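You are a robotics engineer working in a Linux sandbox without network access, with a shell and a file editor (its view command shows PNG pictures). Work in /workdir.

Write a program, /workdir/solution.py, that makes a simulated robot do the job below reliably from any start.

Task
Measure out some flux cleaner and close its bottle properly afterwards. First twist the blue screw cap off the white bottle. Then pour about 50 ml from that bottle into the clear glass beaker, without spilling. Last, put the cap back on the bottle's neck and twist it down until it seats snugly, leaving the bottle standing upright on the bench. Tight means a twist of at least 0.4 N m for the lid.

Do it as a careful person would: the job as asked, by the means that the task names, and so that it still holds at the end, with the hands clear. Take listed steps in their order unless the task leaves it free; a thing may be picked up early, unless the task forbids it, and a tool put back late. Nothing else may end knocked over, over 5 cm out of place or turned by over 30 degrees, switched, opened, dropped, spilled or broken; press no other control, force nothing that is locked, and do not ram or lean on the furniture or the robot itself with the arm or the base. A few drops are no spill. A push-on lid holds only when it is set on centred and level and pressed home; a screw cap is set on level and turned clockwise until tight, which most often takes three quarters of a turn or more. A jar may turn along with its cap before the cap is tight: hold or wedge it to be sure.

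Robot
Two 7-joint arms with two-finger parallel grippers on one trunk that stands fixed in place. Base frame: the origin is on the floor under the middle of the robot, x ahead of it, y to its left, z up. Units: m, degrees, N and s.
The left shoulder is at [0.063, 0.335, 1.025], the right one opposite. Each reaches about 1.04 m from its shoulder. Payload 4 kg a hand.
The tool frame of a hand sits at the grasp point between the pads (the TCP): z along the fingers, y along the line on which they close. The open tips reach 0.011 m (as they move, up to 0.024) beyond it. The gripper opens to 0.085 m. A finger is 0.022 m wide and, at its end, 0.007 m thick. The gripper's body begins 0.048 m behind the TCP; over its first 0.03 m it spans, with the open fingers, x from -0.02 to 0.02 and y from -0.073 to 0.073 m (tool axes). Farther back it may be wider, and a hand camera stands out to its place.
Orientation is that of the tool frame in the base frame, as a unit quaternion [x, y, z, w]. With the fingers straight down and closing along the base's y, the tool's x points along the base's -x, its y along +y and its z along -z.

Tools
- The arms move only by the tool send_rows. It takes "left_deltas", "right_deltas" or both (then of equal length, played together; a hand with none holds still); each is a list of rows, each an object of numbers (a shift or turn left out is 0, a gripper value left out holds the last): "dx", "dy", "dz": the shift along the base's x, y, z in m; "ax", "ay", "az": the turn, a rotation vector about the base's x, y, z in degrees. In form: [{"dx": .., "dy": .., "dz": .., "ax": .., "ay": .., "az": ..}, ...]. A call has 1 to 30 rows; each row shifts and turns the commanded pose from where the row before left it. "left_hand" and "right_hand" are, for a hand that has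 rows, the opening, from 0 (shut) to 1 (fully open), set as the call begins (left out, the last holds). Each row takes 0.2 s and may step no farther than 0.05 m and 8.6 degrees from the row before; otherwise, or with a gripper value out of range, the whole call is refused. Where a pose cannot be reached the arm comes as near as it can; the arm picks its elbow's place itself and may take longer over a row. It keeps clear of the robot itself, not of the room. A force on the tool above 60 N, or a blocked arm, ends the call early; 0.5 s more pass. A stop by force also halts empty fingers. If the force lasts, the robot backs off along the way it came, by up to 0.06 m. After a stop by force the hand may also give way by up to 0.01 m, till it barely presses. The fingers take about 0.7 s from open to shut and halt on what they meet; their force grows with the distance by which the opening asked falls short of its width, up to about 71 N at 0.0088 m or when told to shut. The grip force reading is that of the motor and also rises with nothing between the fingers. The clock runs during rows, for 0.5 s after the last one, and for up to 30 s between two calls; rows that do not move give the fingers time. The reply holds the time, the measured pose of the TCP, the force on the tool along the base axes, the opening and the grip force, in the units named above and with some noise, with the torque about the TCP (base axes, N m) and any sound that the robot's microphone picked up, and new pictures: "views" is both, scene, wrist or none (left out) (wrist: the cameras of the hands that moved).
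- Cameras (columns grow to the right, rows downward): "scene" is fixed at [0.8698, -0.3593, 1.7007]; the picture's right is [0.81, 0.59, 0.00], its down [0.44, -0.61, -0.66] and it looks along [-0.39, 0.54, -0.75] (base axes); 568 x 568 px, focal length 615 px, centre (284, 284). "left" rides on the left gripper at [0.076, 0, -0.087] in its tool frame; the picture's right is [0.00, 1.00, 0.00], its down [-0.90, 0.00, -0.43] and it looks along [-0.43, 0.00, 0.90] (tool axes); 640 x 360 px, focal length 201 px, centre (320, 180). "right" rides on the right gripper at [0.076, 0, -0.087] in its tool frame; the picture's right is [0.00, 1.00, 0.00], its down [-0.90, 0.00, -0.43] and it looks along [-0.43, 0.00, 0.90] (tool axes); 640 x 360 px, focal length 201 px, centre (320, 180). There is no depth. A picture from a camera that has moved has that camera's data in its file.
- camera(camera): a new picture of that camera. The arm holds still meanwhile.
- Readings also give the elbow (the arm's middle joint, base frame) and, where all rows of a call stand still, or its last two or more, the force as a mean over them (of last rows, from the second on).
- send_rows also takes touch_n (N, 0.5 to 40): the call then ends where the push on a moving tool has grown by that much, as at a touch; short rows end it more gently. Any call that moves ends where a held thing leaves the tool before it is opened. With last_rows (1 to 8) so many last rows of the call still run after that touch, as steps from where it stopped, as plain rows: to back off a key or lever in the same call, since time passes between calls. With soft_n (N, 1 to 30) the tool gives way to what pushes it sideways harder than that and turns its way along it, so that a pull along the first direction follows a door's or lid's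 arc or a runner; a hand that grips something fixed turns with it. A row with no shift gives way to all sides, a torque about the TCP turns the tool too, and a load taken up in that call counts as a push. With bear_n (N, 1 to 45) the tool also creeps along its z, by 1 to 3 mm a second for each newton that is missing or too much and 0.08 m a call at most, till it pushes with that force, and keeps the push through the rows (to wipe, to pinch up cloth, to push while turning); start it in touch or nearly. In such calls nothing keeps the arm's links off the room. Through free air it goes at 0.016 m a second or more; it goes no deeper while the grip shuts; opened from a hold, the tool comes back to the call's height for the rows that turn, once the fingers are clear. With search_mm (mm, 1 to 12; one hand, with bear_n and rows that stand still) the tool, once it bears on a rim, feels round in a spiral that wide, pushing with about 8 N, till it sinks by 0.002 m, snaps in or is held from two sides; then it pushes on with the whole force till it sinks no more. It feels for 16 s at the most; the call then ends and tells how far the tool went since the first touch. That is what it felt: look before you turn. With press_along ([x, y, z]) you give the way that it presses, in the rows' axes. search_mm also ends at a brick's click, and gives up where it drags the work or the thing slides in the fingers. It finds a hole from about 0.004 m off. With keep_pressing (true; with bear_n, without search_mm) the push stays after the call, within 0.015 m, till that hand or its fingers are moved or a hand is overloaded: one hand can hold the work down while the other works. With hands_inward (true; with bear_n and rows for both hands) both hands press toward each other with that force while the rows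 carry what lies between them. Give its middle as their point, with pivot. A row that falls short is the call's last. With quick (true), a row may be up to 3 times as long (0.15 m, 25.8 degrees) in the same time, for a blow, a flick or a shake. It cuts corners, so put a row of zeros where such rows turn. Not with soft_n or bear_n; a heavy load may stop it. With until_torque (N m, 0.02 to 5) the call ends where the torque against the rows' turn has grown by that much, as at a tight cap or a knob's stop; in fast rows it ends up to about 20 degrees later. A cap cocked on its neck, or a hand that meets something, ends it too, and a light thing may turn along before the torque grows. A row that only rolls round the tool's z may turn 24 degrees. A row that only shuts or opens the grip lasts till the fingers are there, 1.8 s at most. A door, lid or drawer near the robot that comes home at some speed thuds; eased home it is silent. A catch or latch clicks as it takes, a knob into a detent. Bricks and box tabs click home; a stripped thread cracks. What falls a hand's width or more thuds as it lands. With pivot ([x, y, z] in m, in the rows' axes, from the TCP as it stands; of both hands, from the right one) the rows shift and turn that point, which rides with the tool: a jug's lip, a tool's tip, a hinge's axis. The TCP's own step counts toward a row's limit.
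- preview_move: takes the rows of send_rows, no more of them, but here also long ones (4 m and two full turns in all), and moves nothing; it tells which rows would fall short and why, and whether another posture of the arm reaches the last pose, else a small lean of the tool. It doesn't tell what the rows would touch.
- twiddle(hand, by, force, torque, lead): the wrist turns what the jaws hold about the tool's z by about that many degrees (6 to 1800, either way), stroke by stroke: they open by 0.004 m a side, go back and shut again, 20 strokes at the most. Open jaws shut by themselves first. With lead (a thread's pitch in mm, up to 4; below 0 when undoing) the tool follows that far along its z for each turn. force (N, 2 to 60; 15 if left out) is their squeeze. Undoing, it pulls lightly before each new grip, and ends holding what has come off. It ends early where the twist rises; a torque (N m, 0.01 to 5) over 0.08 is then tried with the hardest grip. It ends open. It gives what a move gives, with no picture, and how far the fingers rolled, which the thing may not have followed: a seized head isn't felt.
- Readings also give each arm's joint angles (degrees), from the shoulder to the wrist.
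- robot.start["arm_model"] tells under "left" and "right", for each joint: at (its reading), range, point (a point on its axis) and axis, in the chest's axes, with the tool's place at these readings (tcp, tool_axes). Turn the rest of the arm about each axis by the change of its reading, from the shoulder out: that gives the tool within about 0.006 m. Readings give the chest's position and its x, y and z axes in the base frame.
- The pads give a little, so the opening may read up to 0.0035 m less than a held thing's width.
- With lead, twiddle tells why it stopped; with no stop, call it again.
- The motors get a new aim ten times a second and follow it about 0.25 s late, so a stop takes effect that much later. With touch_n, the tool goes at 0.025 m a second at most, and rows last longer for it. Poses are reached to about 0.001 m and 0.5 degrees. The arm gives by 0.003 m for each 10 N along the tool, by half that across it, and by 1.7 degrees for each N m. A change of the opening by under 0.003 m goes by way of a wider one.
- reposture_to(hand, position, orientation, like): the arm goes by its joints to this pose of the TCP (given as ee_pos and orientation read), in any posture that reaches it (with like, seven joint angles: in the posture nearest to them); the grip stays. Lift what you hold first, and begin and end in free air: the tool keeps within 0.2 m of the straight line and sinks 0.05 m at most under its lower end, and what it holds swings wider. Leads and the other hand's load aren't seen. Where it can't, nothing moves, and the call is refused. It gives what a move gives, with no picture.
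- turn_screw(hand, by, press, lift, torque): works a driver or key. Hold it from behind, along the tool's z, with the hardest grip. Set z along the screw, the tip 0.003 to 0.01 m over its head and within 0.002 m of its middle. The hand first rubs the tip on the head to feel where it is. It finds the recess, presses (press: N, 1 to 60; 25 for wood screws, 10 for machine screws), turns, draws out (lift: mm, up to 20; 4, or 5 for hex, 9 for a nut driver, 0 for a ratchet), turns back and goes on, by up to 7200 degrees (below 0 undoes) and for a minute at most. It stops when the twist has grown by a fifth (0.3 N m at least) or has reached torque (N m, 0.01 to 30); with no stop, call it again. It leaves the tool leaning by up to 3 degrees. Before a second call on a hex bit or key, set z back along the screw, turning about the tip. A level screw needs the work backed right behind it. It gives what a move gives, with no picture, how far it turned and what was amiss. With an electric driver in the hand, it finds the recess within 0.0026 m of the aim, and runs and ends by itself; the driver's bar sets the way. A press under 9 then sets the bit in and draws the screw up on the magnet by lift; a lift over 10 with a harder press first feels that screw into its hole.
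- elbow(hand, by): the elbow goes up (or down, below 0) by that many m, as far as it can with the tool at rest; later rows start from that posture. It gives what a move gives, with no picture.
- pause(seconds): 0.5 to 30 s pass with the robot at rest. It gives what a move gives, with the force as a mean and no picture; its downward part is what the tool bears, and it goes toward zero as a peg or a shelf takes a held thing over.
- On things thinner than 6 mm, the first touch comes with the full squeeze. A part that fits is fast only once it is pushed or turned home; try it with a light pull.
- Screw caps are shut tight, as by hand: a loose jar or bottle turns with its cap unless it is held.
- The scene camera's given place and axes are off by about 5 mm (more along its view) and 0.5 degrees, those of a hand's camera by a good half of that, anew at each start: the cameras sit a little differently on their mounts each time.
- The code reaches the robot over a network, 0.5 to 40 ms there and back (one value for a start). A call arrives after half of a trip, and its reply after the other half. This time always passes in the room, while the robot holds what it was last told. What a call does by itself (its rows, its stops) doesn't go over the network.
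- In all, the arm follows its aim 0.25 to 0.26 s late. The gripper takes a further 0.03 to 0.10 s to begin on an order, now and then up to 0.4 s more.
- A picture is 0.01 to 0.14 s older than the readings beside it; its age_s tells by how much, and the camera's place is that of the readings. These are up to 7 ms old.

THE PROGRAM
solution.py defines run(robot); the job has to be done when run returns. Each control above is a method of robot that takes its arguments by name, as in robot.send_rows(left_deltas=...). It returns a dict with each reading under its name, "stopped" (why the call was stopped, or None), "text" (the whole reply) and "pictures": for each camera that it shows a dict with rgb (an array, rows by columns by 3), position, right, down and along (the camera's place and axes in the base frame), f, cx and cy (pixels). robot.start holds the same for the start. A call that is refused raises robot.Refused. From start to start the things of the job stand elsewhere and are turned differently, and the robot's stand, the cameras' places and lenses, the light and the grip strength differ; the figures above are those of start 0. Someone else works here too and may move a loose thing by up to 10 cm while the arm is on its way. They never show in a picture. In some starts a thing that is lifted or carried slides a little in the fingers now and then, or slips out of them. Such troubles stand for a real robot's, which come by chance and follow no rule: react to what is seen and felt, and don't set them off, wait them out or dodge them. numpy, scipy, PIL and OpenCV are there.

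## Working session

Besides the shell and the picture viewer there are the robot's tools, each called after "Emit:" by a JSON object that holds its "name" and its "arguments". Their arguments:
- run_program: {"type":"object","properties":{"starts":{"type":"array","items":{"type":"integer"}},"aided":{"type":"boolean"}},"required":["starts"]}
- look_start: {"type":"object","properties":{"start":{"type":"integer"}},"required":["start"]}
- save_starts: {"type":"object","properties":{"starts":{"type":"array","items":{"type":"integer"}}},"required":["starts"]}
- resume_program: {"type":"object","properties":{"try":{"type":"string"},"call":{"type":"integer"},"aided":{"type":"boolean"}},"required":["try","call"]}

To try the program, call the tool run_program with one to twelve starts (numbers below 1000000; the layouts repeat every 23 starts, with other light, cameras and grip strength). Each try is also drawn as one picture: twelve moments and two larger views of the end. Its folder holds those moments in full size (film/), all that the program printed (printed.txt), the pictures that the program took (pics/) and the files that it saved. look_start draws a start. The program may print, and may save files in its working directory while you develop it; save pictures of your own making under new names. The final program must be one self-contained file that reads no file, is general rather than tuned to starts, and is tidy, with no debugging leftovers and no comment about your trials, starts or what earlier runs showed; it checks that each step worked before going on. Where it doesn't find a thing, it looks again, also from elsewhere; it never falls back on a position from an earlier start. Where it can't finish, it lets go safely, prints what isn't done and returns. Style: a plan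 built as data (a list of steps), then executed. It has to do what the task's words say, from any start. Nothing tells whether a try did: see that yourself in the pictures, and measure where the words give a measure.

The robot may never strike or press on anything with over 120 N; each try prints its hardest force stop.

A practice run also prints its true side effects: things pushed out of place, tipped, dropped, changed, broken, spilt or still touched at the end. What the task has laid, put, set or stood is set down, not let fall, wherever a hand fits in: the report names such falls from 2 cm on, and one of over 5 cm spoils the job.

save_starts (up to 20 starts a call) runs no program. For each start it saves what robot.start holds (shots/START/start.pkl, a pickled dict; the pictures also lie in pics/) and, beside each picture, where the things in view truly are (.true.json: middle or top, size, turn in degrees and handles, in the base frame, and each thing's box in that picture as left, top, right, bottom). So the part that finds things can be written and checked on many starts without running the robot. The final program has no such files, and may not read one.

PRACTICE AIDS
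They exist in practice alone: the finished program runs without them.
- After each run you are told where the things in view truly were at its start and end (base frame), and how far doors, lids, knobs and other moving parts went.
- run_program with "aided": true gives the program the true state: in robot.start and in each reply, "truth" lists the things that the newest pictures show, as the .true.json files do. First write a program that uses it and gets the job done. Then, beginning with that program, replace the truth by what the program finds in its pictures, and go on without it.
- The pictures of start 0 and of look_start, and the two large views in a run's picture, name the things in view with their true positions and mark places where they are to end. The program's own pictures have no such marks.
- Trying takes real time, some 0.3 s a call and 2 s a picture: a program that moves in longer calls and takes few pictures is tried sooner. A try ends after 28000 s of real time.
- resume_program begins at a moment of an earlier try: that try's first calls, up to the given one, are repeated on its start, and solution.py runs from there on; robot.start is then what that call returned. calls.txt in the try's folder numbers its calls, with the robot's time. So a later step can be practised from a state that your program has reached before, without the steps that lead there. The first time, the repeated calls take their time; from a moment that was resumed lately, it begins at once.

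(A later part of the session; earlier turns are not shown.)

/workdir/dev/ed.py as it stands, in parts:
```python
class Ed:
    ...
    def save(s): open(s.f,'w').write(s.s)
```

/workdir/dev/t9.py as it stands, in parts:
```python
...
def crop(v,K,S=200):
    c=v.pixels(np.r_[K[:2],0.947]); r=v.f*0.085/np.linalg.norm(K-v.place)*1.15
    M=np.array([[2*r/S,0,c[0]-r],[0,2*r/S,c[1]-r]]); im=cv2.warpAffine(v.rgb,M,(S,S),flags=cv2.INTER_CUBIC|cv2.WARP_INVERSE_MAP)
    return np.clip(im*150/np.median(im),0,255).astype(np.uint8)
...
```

View /workdir/dev/levels.png

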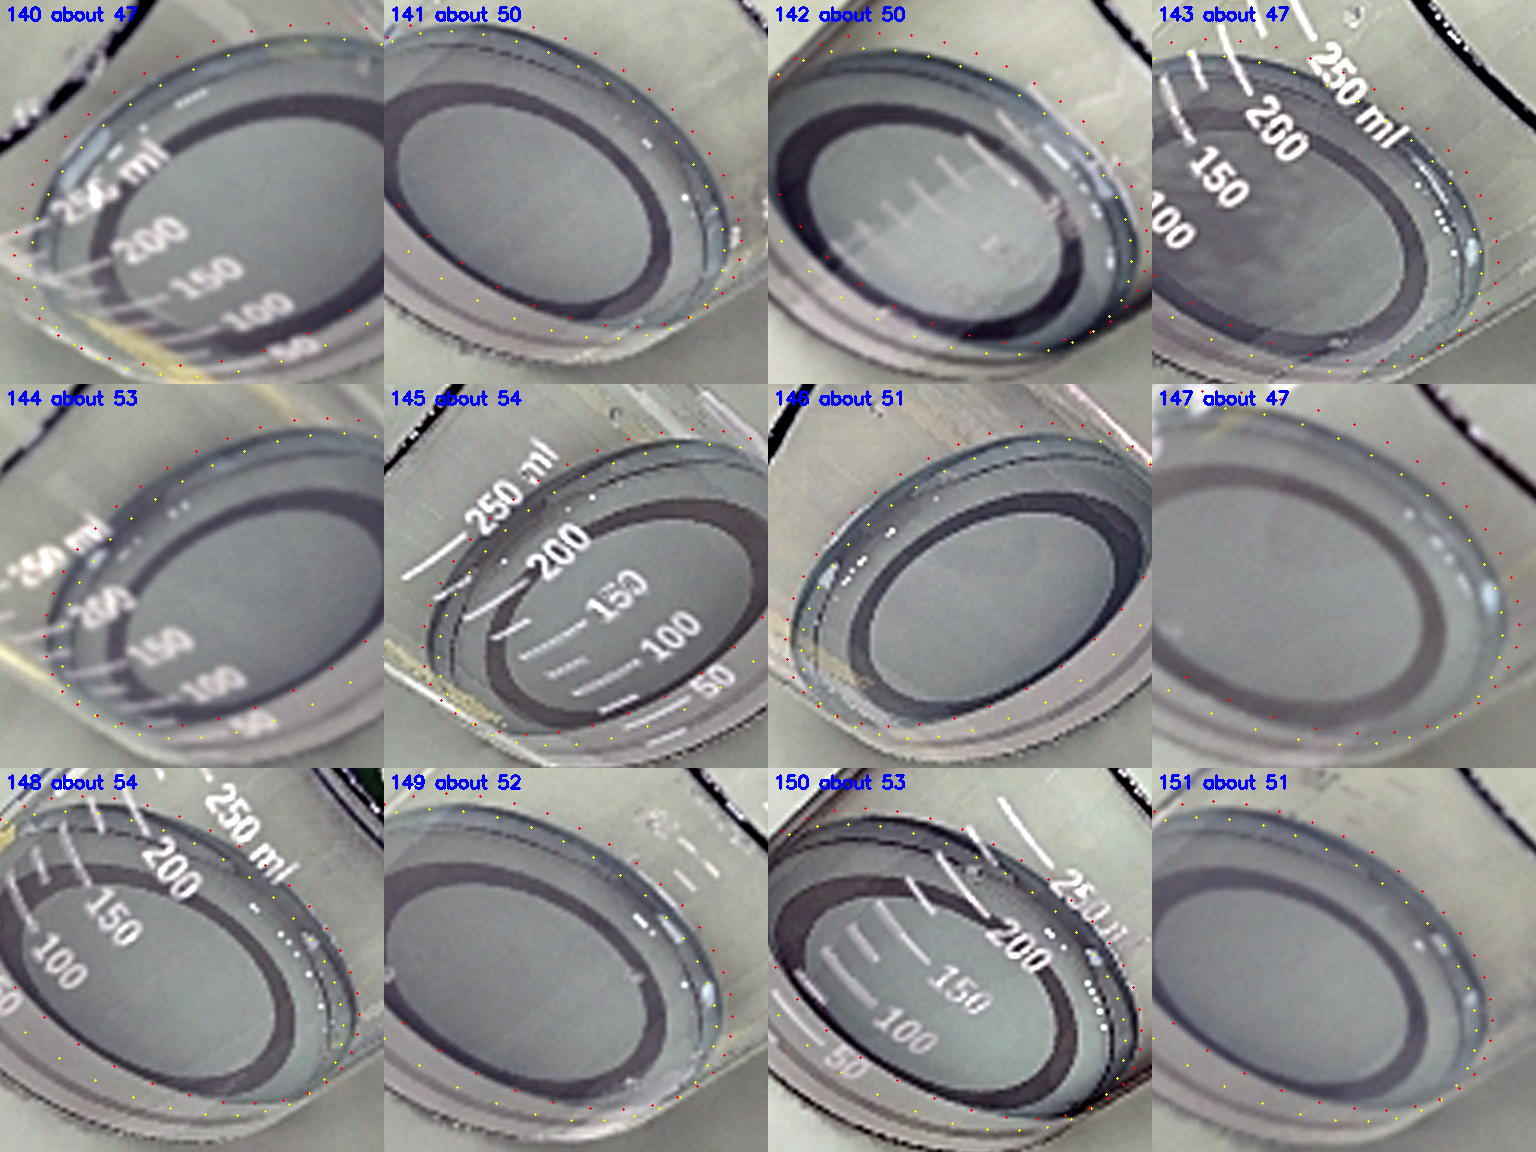

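Emit:
{"name": "run_program", "arguments": {"starts": [2001,2002,2003,2004,2005,2006,2007,2008,2009,2010,2011,2012]}}

```text
start 2001: the program ran to its end; ended at 337 s after 156 calls; force stops 0; side effects: none; picture: runs/029_start2001/film.png
truly, at the start (base frame, m): flux cleaner bottle middle [0.782, 0.13, 0.984], turned 20.0 degrees; lab beaker middle [0.729, -0.005, 0.947], turned -136.0 degrees
truly, at the end (base frame, m): flux cleaner bottle middle [0.781, 0.131, 0.984], turned 15.0 degrees; lab beaker middle [0.729, -0.005, 0.947], turned -136.0 degrees; lid middle [0.781, 0.131, 1.063], turned 106.0 degrees; lot card middle [0.71, 0.32, 0.9], turned -93.0 degrees; ink pad middle [0.94, 0.35, 0.908], turned -90.0 degrees; flux cleaner spray bottle trigger middle [1.06, 0.259, 1.08], turned to -0.0 degrees (shut 0.0, open 20.0); flux cleaner spray bottle middle [1.06, 0.228, 1.012], turned -90.0 degrees; steel parts dish middle [0.76, -0.152, 0.921], turned -90.0 degrees; rubber stamp middle [0.91, 0.48, 0.939], turned -90.0 degrees; marker pen middle [0.72, -0.45, 0.909], turned -70.0 degrees
truly, parts that move: flux cleaner spray bottle trigger turns from 0 (shut) to 20 (open) degrees: -0 at the start, -0 to -0 on the way, -0 at the end; left side bench drawer slides from 0 (shut) to 415 (open) mm: 0 at the start, 0 to 0 on the way, 0 at the end; right side bench drawer slides from 0 (shut) to 415 (open) mm: 0 at the start, 0 to 0 on the way, 0 at the end
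Done: about 47 ml poured, cap tight, bottle standing.

start 2002: the program ran to its end; ended at 368 s after 158 calls; force stops 0; side effects: none; picture: runs/029_start2002/film.png
truly, at the start (base frame, m): flux cleaner bottle middle [0.724, -0.019, 0.984], turned 13.0 degrees; lab beaker middle [0.928, -0.022, 0.947], turned -125.0 degrees; lot card middle [0.56, 0.27, 0.9], turned -93.0 degrees; lid middle [0.724, -0.019, 1.063], turned 13.0 degrees
truly, at the end (base frame, m): flux cleaner bottle middle [0.723, -0.017, 0.984], turned 11.0 degrees; lab beaker middle [0.928, -0.022, 0.947], turned -125.0 degrees; lid middle [0.723, -0.017, 1.063], turned 103.0 degrees; steel parts dish middle [0.737, -0.27, 0.921], turned -90.0 degrees; lot card middle [0.56, 0.43, 0.9], turned -88.0 degrees; lot card middle [0.56, 0.27, 0.9], turned -93.0 degrees; parts scale tare button middle [0.524, 0.615, 0.919], slid to -0.0 (shut 0.0, open 0.002); flux cleaner spray bottle trigger middle [1.037, 0.141, 1.08], turned to -0.0 degrees (shut 0.0, open 20.0); ink pad middle [0.79, 0.3, 0.908], turned -90.0 degrees; flux cleaner spray bottle middle [1.037, 0.11, 1.012], turned -90.0 degrees
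truly, parts that move: parts scale tare button slides from 0 (shut) to 2 (open) mm: -0 at the start, -0 to -0 on the way, -0 at the end; flux cleaner spray bottle trigger turns from 0 (shut) to 20 (open) degrees: -0 at the start, -0 to -0 on the way, -0 at the end
Done: about 53 ml poured, cap tight, bottle standing.

start 2003: the program ran to its end; ended at 319 s after 145 calls; force stops 0; side effects: none; picture: runs/029_start2003/film.png
truly, at the start (base frame, m): flux cleaner bottle middle [0.763, 0.131, 0.984], turned -114.0 degrees; lab beaker middle [0.779, -0.07, 0.947], turned -132.0 degrees
truly, at the end (base frame, m): flux cleaner bottle middle [0.762, 0.13, 0.984], turned -121.0 degrees; lab beaker middle [0.779, -0.07, 0.947], turned -132.0 degrees; lid middle [0.762, 0.13, 1.063], turned -31.0 degrees; lot card middle [0.71, 0.27, 0.9], turned -93.0 degrees; flux cleaner spray bottle trigger middle [1.031, 0.141, 1.08], turned to -0.0 degrees (shut 0.0, open 20.0); ink pad middle [0.94, 0.3, 0.908], turned -90.0 degrees; flux cleaner spray bottle middle [1.031, 0.11, 1.012], turned -90.0 degrees; rubber stamp middle [0.91, 0.43, 0.939], turned -90.0 degrees
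truly, parts that move: flux cleaner spray bottle trigger turns from 0 (shut) to 20 (open) degrees: -0 at the start, -0 to -0 on the way, -0 at the end; left side bench drawer slides from 0 (shut) to 415 (open) mm: 0 at the start, 0 to 0 on the way, 0 at the end; right side bench drawer slides from 0 (shut) to 415 (open) mm: 0 at the start, 0 to 0 on the way, 0 at the end
Done: about 48 ml poured, cap tight, bottle standing.

start 2004: the program ran to its end; ended at 333 s after 165 calls; force stops 0; side effects: none; picture: runs/029_start2004/film.png
truly, at the start (base frame, m): flux cleaner bottle middle [0.757, -0.09, 0.984], turned -96.0 degrees; lab beaker middle [0.954, -0.223, 0.947], turned 36.0 degrees
truly, at the end (base frame, m): flux cleaner bottle middle [0.755, -0.09, 0.984], turned -96.0 degrees; lab beaker middle [0.954, -0.223, 0.947], turned 36.0 degrees; lid middle [0.755, -0.09, 1.063], turned -4.0 degrees; steel parts dish middle [0.731, -0.27, 0.921], turned -90.0 degrees; flux cleaner spray bottle trigger middle [1.031, 0.141, 1.08], turned to -0.0 degrees (shut 0.0, open 20.0); flux cleaner spray bottle middle [1.031, 0.11, 1.012], turned -90.0 degrees
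truly, parts that move: flux cleaner spray bottle trigger turns from 0 (shut) to 20 (open) degrees: -0 at the start, -0 to -0 on the way, -0 at the end; left side bench drawer slides from 0 (shut) to 415 (open) mm: 0 at the start, 0 to 0 on the way, 0 at the end; parts scale tare button slides from 0 (shut) to 2 (open) mm: -0 at the start, -0 to -0 on the way, -0 at the end
Done: about 49 ml poured, cap tight, bottle standing.

start 2005: the program ran to its end; ended at 325 s after 146 calls; force stops 0; side effects: none; picture: runs/029_start2005/film.png
truly, at the start (base frame, m): flux cleaner bottle middle [0.632, 0.268, 0.984], turned -3.0 degrees; lab beaker middle [0.646, 0.058, 0.947], turned -52.0 degrees; lid middle [0.632, 0.268, 1.063], turned -3.0 degrees; steel parts dish middle [0.696, -0.22, 0.921], turned -90.0 degrees
truly, at the end (base frame, m): flux cleaner bottle middle [0.631, 0.266, 0.984], turned -3.0 degrees; lab beaker middle [0.646, 0.058, 0.947], turned -52.0 degrees; lid middle [0.631, 0.266, 1.063], turned 84.0 degrees; lot card middle [0.71, 0.32, 0.9], turned -93.0 degrees; lot card middle [0.71, 0.48, 0.9], turned -88.0 degrees; flux cleaner spray bottle trigger middle [0.996, 0.191, 1.08], turned to -0.0 degrees (shut 0.0, open 20.0); ink pad middle [0.94, 0.35, 0.908], turned -90.0 degrees; flux cleaner spray bottle middle [0.996, 0.16, 1.012], turned -90.0 degrees
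truly, parts that move: flux cleaner spray bottle trigger turns from 0 (shut) to 20 (open) degrees: -0 at the start, -0 to -0 on the way, -0 at the end; left side bench drawer slides from 0 (shut) to 415 (open) mm: 0 at the start, 0 to 0 on the way, 0 at the end; parts scale tare button slides from 0 (shut) to 2 (open) mm: -0 at the start, -0 to -0 on the way, -0 at the end
Done: about 53 ml poured, cap tight, bottle standing.

start 2006: the program ran to its end; ended at 323 s after 145 calls; force stops 0; side effects: none; picture: runs/029_start2006/film.png
truly, at the start (base frame, m): flux cleaner bottle middle [0.651, 0.014, 0.984], turned 74.0 degrees; lab beaker middle [0.837, -0.073, 0.947], turned -96.0 degrees; lid middle [0.651, 0.014, 1.063], turned 74.0 degrees; marker pen middle [0.57, -0.3, 0.909], turned -70.0 degrees; steel parts dish middle [0.61, -0.118, 0.921], turned -90.0 degrees
truly, at the end (base frame, m): flux cleaner bottle middle [0.651, 0.013, 0.984], turned 67.0 degrees; lab beaker middle [0.837, -0.073, 0.947], turned -96.0 degrees; lid middle [0.651, 0.013, 1.063], turned 158.0 degrees; steel parts dish middle [0.61, -0.118, 0.921], turned -90.0 degrees; marker pen middle [0.57, -0.3, 0.909], turned -70.0 degrees; lot card middle [0.56, 0.47, 0.9], turned -93.0 degrees; flux cleaner spray bottle middle [0.91, 0.261, 1.012], turned -90.0 degrees
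truly, parts that move: flux cleaner spray bottle trigger turns from 0 (shut) to 20 (open) degrees: -0 at the start, -0 to -0 on the way, -0 at the end; desk fan vanes turns from 0 (shut) to 180 (open) degrees: 0 at the start, 0 to 0 on the way, 0 at the end
Done: about 47 ml poured, cap tight, bottle standing.

start 2007: the program ran to its end; ended at 389 s after 188 calls; force stops 0; side effects: none; picture: runs/029_start2007/film.png
truly, at the start (base frame, m): flux cleaner bottle middle [0.814, 0.093, 0.984], turned -80.0 degrees; lab beaker middle [0.831, -0.052, 0.947], turned -133.0 degrees; steel parts dish middle [0.683, -0.17, 0.921], turned -90.0 degrees
truly, at the end (base frame, m): flux cleaner bottle middle [0.811, 0.096, 0.984], turned -73.0 degrees; lab beaker middle [0.831, -0.052, 0.947], turned -133.0 degrees; lid middle [0.811, 0.096, 1.063], turned 12.0 degrees; flux cleaner spray bottle trigger middle [0.983, 0.241, 1.08], turned to -0.0 degrees (shut 0.0, open 20.0); flux cleaner spray bottle middle [0.983, 0.21, 1.012], turned -90.0 degrees; lot card middle [0.71, 0.37, 0.9], turned -93.0 degrees; steel parts dish middle [0.683, -0.17, 0.921], turned -90.0 degrees; ink pad middle [0.94, 0.4, 0.908], turned -90.0 degrees; marker pen middle [0.72, -0.4, 0.909], turned -70.0 degrees
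truly, parts that move: flux cleaner spray bottle trigger turns from 0 (shut) to 20 (open) degrees: -0 at the start, -0 to -0 on the way, -0 at the end; right side bench drawer slides from 0 (shut) to 415 (open) mm: 0 at the start, 0 to 0 on the way, 0 at the end
Done: about 49 ml poured, cap tight, bottle standing.

start 2008: the program ran to its end; ended at 468 s after 246 calls; force stops 0; side effects: none; picture: runs/029_start2008/film.png
truly, at the start (base frame, m): flux cleaner bottle middle [0.731, 0.2, 0.984], turned 114.0 degrees; lab beaker middle [0.909, 0.193, 0.947], turned -92.0 degrees; lid middle [0.731, 0.2, 1.063], turned 114.0 degrees
truly, at the end (base frame, m): flux cleaner bottle middle [0.73, 0.2, 0.984], turned 114.0 degrees; lab beaker middle [0.909, 0.193, 0.947], turned -92.0 degrees; lid middle [0.73, 0.2, 1.063], turned -155.0 degrees; lot card middle [0.71, 0.37, 0.9], turned -93.0 degrees; lot card middle [0.71, 0.53, 0.9], turned -88.0 degrees; ink pad middle [0.94, 0.4, 0.908], turned -90.0 degrees; flux cleaner spray bottle trigger middle [1.06, 0.295, 1.08], turned to -0.0 degrees (shut 0.0, open 20.0); steel parts dish middle [0.76, -0.116, 0.921], turned -90.0 degrees; flux cleaner spray bottle middle [1.06, 0.264, 1.012], turned -90.0 degrees; marker pen middle [0.72, -0.4, 0.909], turned -70.0 degrees; rubber stamp middle [0.91, 0.53, 0.939], turned -90.0 degrees
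truly, parts that move: flux cleaner spray bottle trigger turns from 0 (shut) to 20 (open) degrees: -0 at the start, -0 to -0 on the way, -0 at the end; left side bench drawer slides from 0 (shut) to 415 (open) mm: 0 at the start, 0 to 0 on the way, 0 at the end; right side bench drawer slides from 0 (shut) to 415 (open) mm: 0 at the start, 0 to 0 on the way, 0 at the end
Done: about 50 ml poured, cap tight, bottle standing.

start 2009: the program ran to its end; ended at 341 s after 160 calls; force stops 0; side effects: none; picture: runs/029_start2009/film.png
truly, at the start (base frame, m): flux cleaner bottle middle [0.892, 0.23, 0.984], turned 142.0 degrees; lab beaker middle [0.687, -0.012, 0.947], turned -38.0 degrees
truly, at the end (base frame, m): flux cleaner bottle middle [0.892, 0.229, 0.984], turned 146.0 degrees; lab beaker middle [0.687, -0.012, 0.947], turned -38.0 degrees; lid middle [0.892, 0.229, 1.063], turned -123.0 degrees; flux cleaner spray bottle trigger middle [1.027, 0.241, 1.08], turned to -0.0 degrees (shut 0.0, open 20.0); flux cleaner spray bottle middle [1.027, 0.21, 1.012], turned -90.0 degrees; lot card middle [0.71, 0.37, 0.9], turned -93.0 degrees; ink pad middle [0.94, 0.4, 0.908], turned -90.0 degrees; rubber stamp middle [0.91, 0.53, 0.939], turned -90.0 degrees; lot card middle [0.71, 0.53, 0.9], turned -88.0 degrees; marker pen middle [0.72, -0.4, 0.909], turned -70.0 degrees
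truly, parts that move: flux cleaner spray bottle trigger turns from 0 (shut) to 20 (open) degrees: -0 at the start, -0 to -0 on the way, -0 at the end; left side bench drawer slides from 0 (shut) to 415 (open) mm: 0 at the start, 0 to 0 on the way, 0 at the end; right side bench drawer slides from 0 (shut) to 415 (open) mm: 0 at the start, 0 to 0 on the way, 0 at the end
Done: about 52 ml poured, cap tight, bottle standing.

start 2010: the program ran to its end; ended at 337 s after 186 calls; force stops 0; side effects: none; picture: runs/029_start2010/film.png
truly, at the start (base frame, m): flux cleaner bottle middle [0.84, 0.088, 0.984], turned 135.0 degrees; lab beaker middle [0.957, -0.022, 0.947], turned -124.0 degrees; lot card middle [0.56, 0.37, 0.9], turned -93.0 degrees
truly, at the end (base frame, m): flux cleaner bottle middle [0.855, 0.097, 0.984], turned 133.0 degrees; lab beaker middle [0.957, -0.022, 0.947], turned -124.0 degrees; flux cleaner spray bottle trigger middle [1.055, 0.241, 1.08], turned to -0.0 degrees (shut 0.0, open 20.0); steel parts dish middle [0.755, -0.17, 0.921], turned -90.0 degrees; flux cleaner spray bottle middle [1.055, 0.21, 1.012], turned -90.0 degrees; lid middle [0.53, 0.377, 0.908], turned 20.0 degrees; lot card middle [0.56, 0.37, 0.9], turned -93.0 degrees; ink pad middle [0.79, 0.4, 0.908], turned -90.0 degrees; lot card middle [0.56, 0.53, 0.9], turned -88.0 degrees
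truly, parts that move: flux cleaner spray bottle trigger turns from 0 (shut) to 20 (open) degrees: -0 at the start, -0 to -0 on the way, -0 at the end
Not done: screw the cap back on (an earlier step failed).

start 2011: the program ran to its end; ended at 345 s after 158 calls; force stops 0; side effects: none; picture: runs/029_start2011/film.png
truly, at the start (base frame, m): flux cleaner bottle middle [0.837, -0.059, 0.984], turned 87.0 degrees; lab beaker middle [0.873, 0.041, 0.947], turned -87.0 degrees
truly, at the end (base frame, m): flux cleaner bottle middle [0.837, -0.06, 0.984], turned 87.0 degrees; lab beaker middle [0.873, 0.041, 0.947], turned -87.0 degrees; lid middle [0.837, -0.06, 1.063], turned 178.0 degrees; steel parts dish middle [0.682, -0.27, 0.921], turned -90.0 degrees; flux cleaner spray bottle middle [0.982, 0.11, 1.012], turned -90.0 degrees; flux cleaner spray bottle trigger middle [0.982, 0.141, 1.08], turned to -0.0 degrees (shut 0.0, open 20.0); lot card middle [0.71, 0.43, 0.9], turned -88.0 degrees; marker pen middle [0.72, -0.5, 0.909], turned -70.0 degrees
truly, parts that move: flux cleaner spray bottle trigger turns from 0 (shut) to 20 (open) degrees: -0 at the start, -0 to -0 on the way, -0 at the end; left side bench drawer slides from 0 (shut) to 415 (open) mm: 0 at the start, 0 to 0 on the way, 0 at the end; parts scale tare button slides from 0 (shut) to 2 (open) mm: -0 at the start, -0 to -0 on the way, -0 at the end
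Done: about 47 ml poured, cap tight, bottle standing.

start 2012: the program ran to its end; ended at 394 s after 197 calls; force stops 0; side effects: none; picture: runs/029_start2012/film.png
truly, at the start (base frame, m): flux cleaner bottle middle [0.852, -0.071, 0.984], turned -42.0 degrees; lab beaker middle [0.804, -0.281, 0.947], turned 106.0 degrees
truly, at the end (base frame, m): flux cleaner bottle middle [0.852, -0.073, 0.984], turned -57.0 degrees; lab beaker middle [0.804, -0.281, 0.947], turned 106.0 degrees; lid middle [0.852, -0.073, 1.063], turned 38.0 degrees; steel parts dish middle [0.674, -0.22, 0.921], turned -90.0 degrees; flux cleaner spray bottle middle [0.974, 0.16, 1.012], turned -90.0 degrees; flux cleaner spray bottle trigger middle [0.974, 0.191, 1.08], turned to -0.0 degrees (shut 0.0, open 20.0); marker pen middle [0.72, -0.45, 0.909], turned -70.0 degrees; lot card middle [0.71, 0.32, 0.9], turned -93.0 degrees
truly, parts that move: flux cleaner spray bottle trigger turns from 0 (shut) to 20 (open) degrees: -0 at the start, -0 to -0 on the way, -0 at the end; left side bench drawer slides from 0 (shut) to 415 (open) mm: 0 at the start, 0 to 0 on the way, 0 at the end; parts scale tare button slides from 0 (shut) to 2 (open) mm: -0 at the start, -0 to -0 on the way, -0 at the end; desk fan speed dial turns from 0 (shut) to 120 (open) degrees: 0 at the start, 0 to 0 on the way, 0 at the end; desk fan vanes turns from 0 (shut) to 180 (open) degrees: 0 at the start, 0 to 0 on the way, 0 at the end
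Done: about 49 ml poured, cap tight, bottle standing.
```

View /workdir/runs/029_start2010/film.png

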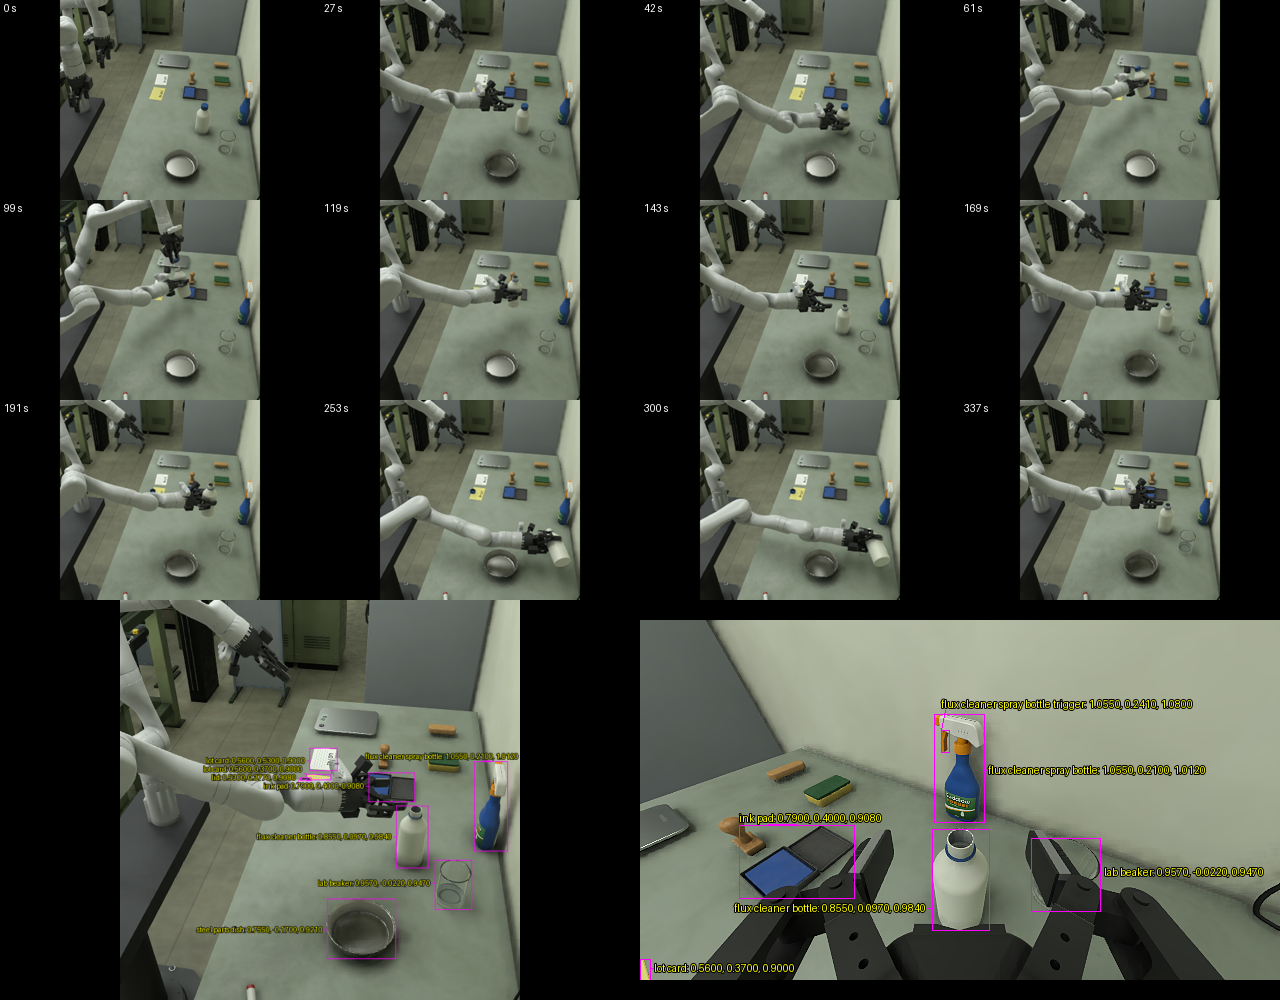

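```bash
cd /workdir && cat runs/029_start2010/printed.txt; awk '{printf "%s %s %s | ", $1,$2,$4} NR%8==0{print ""}' runs/029_start2010/calls.txt; ls runs/029_start2010/pics | grep png | tr '\n' ' '; cat dev/hook.py; cat dev/mk.sh; cat dev/res113.py
```

```text
Not done: screw the cap back on (an earlier step failed).
1 1.9 send_rows | 2 2.9 pause | 3 2.9 camera | 4 4.9 send_rows | 5 5.9 pause | 6 6.0 camera | 7 7.2 pause | 8 7.2 camera | 
9 8.3 pause | 10 8.3 camera | 11 18.7 send_rows | 12 19.4 send_rows | 13 27.5 reposture_to | 14 28.5 pause | 15 28.6 camera | 16 28.8 camera | 
17 29.9 pause | 18 29.9 camera | 19 31.0 pause | 20 31.0 camera | 21 36.3 send_rows | 22 37.3 pause | 23 37.4 camera | 24 39.9 send_rows | 
25 41.0 pause | 26 41.0 camera | 27 42.0 send_rows | 28 43.7 send_rows | 29 45.5 send_rows | 30 46.5 pause | 31 46.5 camera | 32 49.0 send_rows | 
33 50.1 send_rows | 34 51.3 send_rows | 35 52.4 send_rows | 36 53.6 send_rows | 37 54.7 send_rows | 38 56.8 send_rows | 39 57.6 send_rows | 40 58.6 pause | 
41 58.7 camera | 42 60.8 send_rows | 43 63.9 send_rows | 44 64.7 send_rows | 45 65.7 pause | 46 65.7 camera | 47 68.1 send_rows | 48 68.8 send_rows | 
49 89.6 twiddle | 50 91.4 send_rows | 51 92.5 send_rows | 52 99.1 send_rows | 53 101.7 send_rows | 54 102.7 pause | 55 102.7 camera | 56 105.8 send_rows | 
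57 106.8 send_rows | 58 107.9 pause | 59 107.9 camera | 60 110.5 send_rows | 61 113.1 send_rows | 62 115.8 elbow | 63 117.0 send_rows | 64 118.1 send_rows | 
65 119.3 send_rows | 66 120.4 send_rows | 67 121.4 send_rows | 68 122.4 pause | 69 122.5 camera | 70 124.2 send_rows | 71 125.3 pause | 72 125.3 camera | 
73 127.4 send_rows | 74 129.9 pause | 75 131.8 send_rows | 76 134.3 pause | 77 135.9 send_rows | 78 139.6 send_rows | 79 140.6 pause | 80 140.7 camera | 
81 141.8 send_rows | 82 142.9 pause | 83 142.9 camera | 84 143.1 camera | 85 144.2 pause | 86 144.2 camera | 87 145.3 pause | 88 145.3 camera | 
89 150.4 send_rows | 90 151.4 pause | 91 151.4 camera | 92 153.8 send_rows | 93 154.8 pause | 94 154.8 camera | 95 155.8 send_rows | 96 157.5 send_rows | 
97 159.3 send_rows | 98 160.3 pause | 99 160.4 camera | 100 163.1 send_rows | 101 165.2 send_rows | 102 167.9 send_rows | 103 169.0 pause | 104 169.0 camera | 
105 170.0 send_rows | 106 171.0 pause | 107 171.1 camera | 108 171.3 camera | 109 172.4 pause | 110 172.4 camera | 111 173.5 pause | 112 173.5 camera | 
113 178.1 send_rows | 114 179.2 pause | 115 179.2 camera | 116 181.7 send_rows | 117 182.7 pause | 118 182.8 camera | 119 183.7 send_rows | 120 186.2 send_rows | 
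121 188.0 send_rows | 122 189.0 pause | 123 189.1 camera | 124 191.4 send_rows | 125 192.7 send_rows | 126 194.0 send_rows | 127 195.2 send_rows | 128 195.9 send_rows | 
129 200.9 send_rows | 130 201.9 pause | 131 201.9 camera | 132 204.2 send_rows | 133 205.2 pause | 134 205.2 camera | 135 236.2 pause | 136 238.9 send_rows | 
137 240.0 pause | 138 240.0 camera | 139 242.5 send_rows | 140 244.7 send_rows | 141 253.2 pause | 142 254.8 send_rows | 143 256.8 pause | 144 258.7 send_rows | 
145 259.8 pause | 146 259.8 camera | 147 262.7 send_rows | 148 263.7 pause | 149 263.8 camera | 150 265.9 send_rows | 151 267.9 send_rows | 152 276.4 pause | 
153 278.0 send_rows | 154 280.0 pause | 155 282.0 send_rows | 156 283.0 pause | 157 283.1 camera | 158 285.4 send_rows | 159 286.4 pause | 160 286.4 camera | 
161 289.2 send_rows | 162 291.5 send_rows | 163 300.0 pause | 164 302.3 send_rows | 165 304.4 pause | 166 307.1 send_rows | 167 308.1 pause | 168 308.2 camera | 
169 314.0 send_rows | 170 314.8 send_rows | 171 315.9 send_rows | 172 317.1 send_rows | 173 318.2 send_rows | 174 319.2 pause | 175 319.3 camera | 176 321.1 send_rows | 
177 322.2 pause | 178 322.2 camera | 179 324.2 send_rows | 180 326.8 pause | 181 328.7 send_rows | 182 331.3 pause | 183 333.0 send_rows | 184 336.4 send_rows | 
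185 337.4 pause | 186 337.5 camera | 000_left.png 000_right.png 000_scene.png 003_left.png 007_right.png 009_left.png 011_right.png 018_right.png 019_scene.png 021_left.png 023_right.png 027_right.png 030_right.png 036_right.png 048_right.png 054_right.png 066_right.png 071_right.png 083_right.png 086_right.png 096_right.png 100_right.png 101_scene.png 103_left.png 105_right.png 109_right.png 112_right.png 118_right.png 124_right.png 127_right.png 128_scene.png 130_left.png 132_right.png 135_right.png 139_right.png 144_right.png 154_right.png 157_right.png 162_right.png 171_right.png 174_right.png 184_right.png 187_right.png 196_right.png 204_right.png 207_right.png 216_right.png 

# ---- development hook
import pickle, time, traceback, sys
np.set_printoptions(suppress=True, linewidth=220, precision=2)
LOG = open('log.txt', 'w')
def say(*a): print(*a, file=LOG, flush=True)
class Spy:
    def __init__(s, robot):
        s._r, s.start, s.Refused, s.n, s.known, s.now, s.job, s.prev = robot, robot.start, robot.Refused, 0, {}, robot.start, None, {}
        s.keep('start', robot.start)
    def keep(s, tag, out):
        for t in out.get('truth', []): s.known[t['name']] = t
        if out.get('pictures'):
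            j = s.job
            pickle.dump(dict(tag=tag, pics={c: dict(p) for c, p in out['pictures'].items()}, truth=out.get('truth'), now={k: v for k, v in s.now.items() if k not in ('pictures', 'text', 'arm_model', 'truth')},
                H=j and j.holder, mounts=j and j.arms.mounts, beaker=j and j.beaker, bottle=j and j.bottle, capped=j and j.capped), open(f'p{s.n:03d}_{tag}.pkl', 'wb'))
    def __getattr__(s, name):
        def f(**k):
            stack = [fr.name for fr in traceback.extract_stack() if fr.name in vars(Job)]
            out = getattr(s._r, name)(**k); s.n += 1
            if 'left_ee_pos' in out: s.now = out
            s.keep('-'.join(stack[-2:]), out)
            msg = ''
            if name != 'camera' and s.job.holder:
                for nm, h in (('flux cleaner bottle', s.job.holder), ('lid', s.job.capper), ('lab beaker', None)):
                    t = next((t for t in out.get('truth', []) if t['name'] == nm), None)
                    if not t: continue
                    c = np.array(t['centre'])
                    if h and s.now[h + '_finger_gap'] < 0.075 and s.now[h + '_gripper_force'] > 20:
                        P = Pose(np.array(s.now[h + '_ee_pos']), Rotation.from_quat(s.now[h + '_orientation'])); loc = P.inverse().point(c) * 1000
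                        if nm + 'h' not in s.prev or np.linalg.norm(loc - s.prev[nm + 'h']) > 2.5: msg += f" {nm[:4]} IN HAND {loc.round(1)} tilt {t.get('tilt')};"; s.prev[nm + 'h'] = loc
                    elif nm != 'lid' and nm in s.prev and np.linalg.norm(c - s.prev[nm]) > 0.003: msg += f" {nm[:4]} MOVED {np.round(c - s.prev[nm], 3) * 1000};"
                    s.prev[nm] = c
            extra = [l for l in out['text'].split('\n') if l and not l.startswith(('left', 'right', 'chest', 'time', 'stopped'))] if name != 'camera' else []
            if name == 'pause' and k['seconds'] > 1.6: msg += f" force {out[s.job.holder + '_mean force']}"
            if msg or extra or out.get('stopped') or name == 'twiddle':
                say(s.n, out.get('time_s'), '/'.join(stack[-2:]), name, msg, out.get('stopped') or '', extra or '')
            return out
        return f
def true(name): return np.array(SPY.known[name]['centre']) if name in SPY.known else np.full(3, np.nan)
def wrap(owner, name, after):
    f = owner[name] if isinstance(owner, dict) else getattr(owner, name)
    def g(*a, **k):
        r = f(*a, **k); say('   ', SPY.n, name, after(r, *a, **k)); return r
    owner.__setitem__(name, g) if isinstance(owner, dict) else setattr(owner, name, g)
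G = globals()
def held_err(r, view, capped, play=0):
    P = SPY.job.arms.pose(SPY.job.holder); a = leaning(r[1], r[2])
    return f"mouth {r[0] * 1000} lean {r[1]:.1f} roll {r[2]:.1f} lift {r[3] * 1000:.1f} q {r[4]:.2f} err {(r[0] - 0.084 * a - P.inverse().point(true('flux cleaner bottle'))) * 1000} gap {SPY.job.arms.gap(SPY.job.holder)}" + (f" truelift {np.linalg.norm(true('lid') - true('flux cleaner bottle')) * 1000 - 79:.1f}" if play else '')
wrap(G, 'fit_held', held_err)
wrap(G, 'fit_mount', lambda r, v: f"{r[0] * 1000} q {r[1]:.2f}")
wrap(G, 'fit_standing', lambda r, *a: f"err {(r[0] - true('flux cleaner bottle'))[:2] * 1000} q {r[1]:.2f}")
NAMES = {'bottle_sign': 'flux cleaner bottle', 'beaker_sign': 'lab beaker', 'spray_sign': 'flux cleaner spray bottle'}
wrap(G, 'scan', lambda r, v, sign, *a: f"{sign.__name__} {r[0][:2] * 1000} err {(r[0] - true(NAMES[sign.__name__]))[:2] * 1000} strength {r[1]:.2f}")
wrap(Job, 'see_beaker', lambda r, j, *a: f"{r} err {(j.beaker - true('lab beaker'))[:2] * 1000} z {(j.beaker[2] - BENCH) * 1000:.1f} q {LASTQ[0]:.2f}")
wrap(Gauge, 'millilitres', lambda r, g, v: f"{r} model {SPY.job.poured:.1f} rim {g.steady(v)[1]:.2f}/{g.clear:.2f} peak {(g.profile(v, g.steady(v)[0] + g.offset) - g.empty).max():.2f}")
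wrap(Job, 'dose', lambda r, j, w, t: f'TILT {r} asked {t:.2f} true ml {15.2 * ((r or 0) - 80.71):.1f}')
wrap(Job, 'measure', lambda r, j, *a: f'poured {j.poured:.1f}')
wrap(Arms, 'raise_elbow', lambda r, a, h: f"{a.now[h + '_joint angles']}")
wrap(Job, 'carry', lambda r, j, *a: f"{j.arms.now[j.holder + '_joint angles']}")
wrap(Job, 'see_cap', lambda r, j: f"lift {r * 1000:.1f} q {LASTQ[0]:.2f} seat {j.cap_seat() * 1000} cap {j.cap * 1000} true {j.arms.pose(j.capper).inverse().point(true('lid')) * 1000}")
wrap(G, 'likeliest_spot', lambda r, g, m: f'{r * 1000}')
wrap(Job, 'choose_hands', lambda r, j: j.holder)
wrap(Job, 'present', lambda r, j: f"{j.arms.pose(j.holder).point(j.hold.mouth)}")
wrap(Job, 'bring_capper', lambda r, j: f"{j.arms.now[j.capper + '_joint angles']}")
wrap(Job, 'go_to_beaker', lambda r, j: f"{r[0]} {j.arms.now[j.holder + '_joint angles']}")
LASTQ = [0]; _search = search
def search(*a):
    r = _search(*a); LASTQ[0] = r[1]; return r
_init = Job.__init__
def init(s, robot): _init(s, robot); robot.job = s
Job.__init__ = init
_tinit = Trouble.__init__
def tinit(s, *a):
    _tinit(s, *a); say('!!! TROUBLE', SPY.n, type(s).__name__, a, [fr.name for fr in traceback.extract_stack() if fr.name in vars(Job)], SPY.now['left_joint angles'], SPY.now['right_joint angles'])
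Trouble.__init__ = tinit
_run = run
def run(robot):
    global SPY
    SPY = Spy(robot)
    try: _run(SPY)
    except Exception as e: say(traceback.format_exc()); print('CRASH', repr(e)[:150])
    say('END', SPY.now['time_s'])
def lying_err(r, views, *a):
    c, l = true('flux cleaner bottle'), true('lid'); ax = unit(l - c)
    return f"mouth {r[0][:2] * 1000} yaw {r[1]:.1f} strength {r[2]:.2f} q {LASTQ[0]:.2f} err {(r[0] - c - 0.084 * flat(r[1]))[:2] * 1000} yaw err {(r[1] - heading(ax) + 180) % 360 - 180:.1f} z {c[2]}"
wrap(G, 'fit_lying', lying_err)
wrap(Job, 'grip_lying', lambda r, j, m, y, roll: f"{r} {j.holder} lean {j.hold.lean} roll {roll} {j.arms.now[j.holder + '_joint angles']}")
wrap(Job, 'plan_laying', lambda r, j, *a: f"{r.p} yaw {heading(r.R.apply(j.hold.axis)):.0f}")
wrap(Arms, 'reposture', lambda r, a, h, p, like: f"{h} like {np.round(like)} got {a.now[h + '_joint angles']}")
cd /workdir && cat dev/core.py dev/hook.py > solution.py && python -c "import solution" && rm -f log.txt

# ---- resume after the first lift of start 113
def prep(j):
    j.holder, j.capper, j.holding = 'left', 'right', True
    j.bottle, j.beaker, j.spray = (np.array([x, y, BENCH]) for x, y in ((0.801, 0.114), (0.801, -0.088), (0.99, 0.155)))
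    j.repostured.add('left'); j.yaw = heading(j.arms.pose('left').R.apply(UP))
    j.arms.call('send_rows', left_deltas=[{}])
    for h in SIDE: j.arms.robot.start[h + '_joint angles'] = [30, 5, -3, 72, 0, 103, 146]
    j.check_hold()
PLAN[:2] = [('prep', prep, lambda j: True)]
```

```bash
cd /workdir && python - <<'EOF'
from PIL import Image, ImageDraw
d='runs/029_start2010/pics/'
fs=['054_right','066_right','071_right','103_left','118_right','130_left']
W=Image.new('RGB',(1280,1080))
for i,f in enumerate(fs):
    im=Image.open(d+f+'.png').convert('RGB'); ImageDraw.Draw(im).text((5,5),f,fill=(255,0,0)); W.paste(im,(640*(i%2),360*(i//2)))
W.save('dev/m.png')
a=Image.open('runs/029_start2010/film/04_99s.png').convert('RGB'); b=Image.open('runs/029_start2010/film/09_253s.png').convert('RGB'); print(a.size)
W=Image.new('RGB',(1400,700)); W.paste(a.crop((200,60,450,310)).resize((700,700),Image.LANCZOS),(0,0)); W.paste(b.crop((200,150,400,350)).resize((700,700),Image.LANCZOS),(700,0)); W.save('dev/m2.png')
EOF
grep -l "lid" runs/*/log.txt 2>/dev/null | wc -l; grep -h "lid IN HAND" runs/*/log.txt | sed 's/ flux.*;//' | awk '{print $3}' | sort | uniq -c | sort -rn | head -20
```

```text
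(640, 400)
42
     38 take_cap_off/twist
     10 recap/set_cap_on
      7 take_cap_off/lift_capper
      5 recap/bring_capper
      4 uncap/twist
      3 uncap/park
      1 tighten/twist
      1 set_cap_on/see_cap
      1 present/carry
      1 clear_hands/lay_cap_down
      1 clear_hands
```

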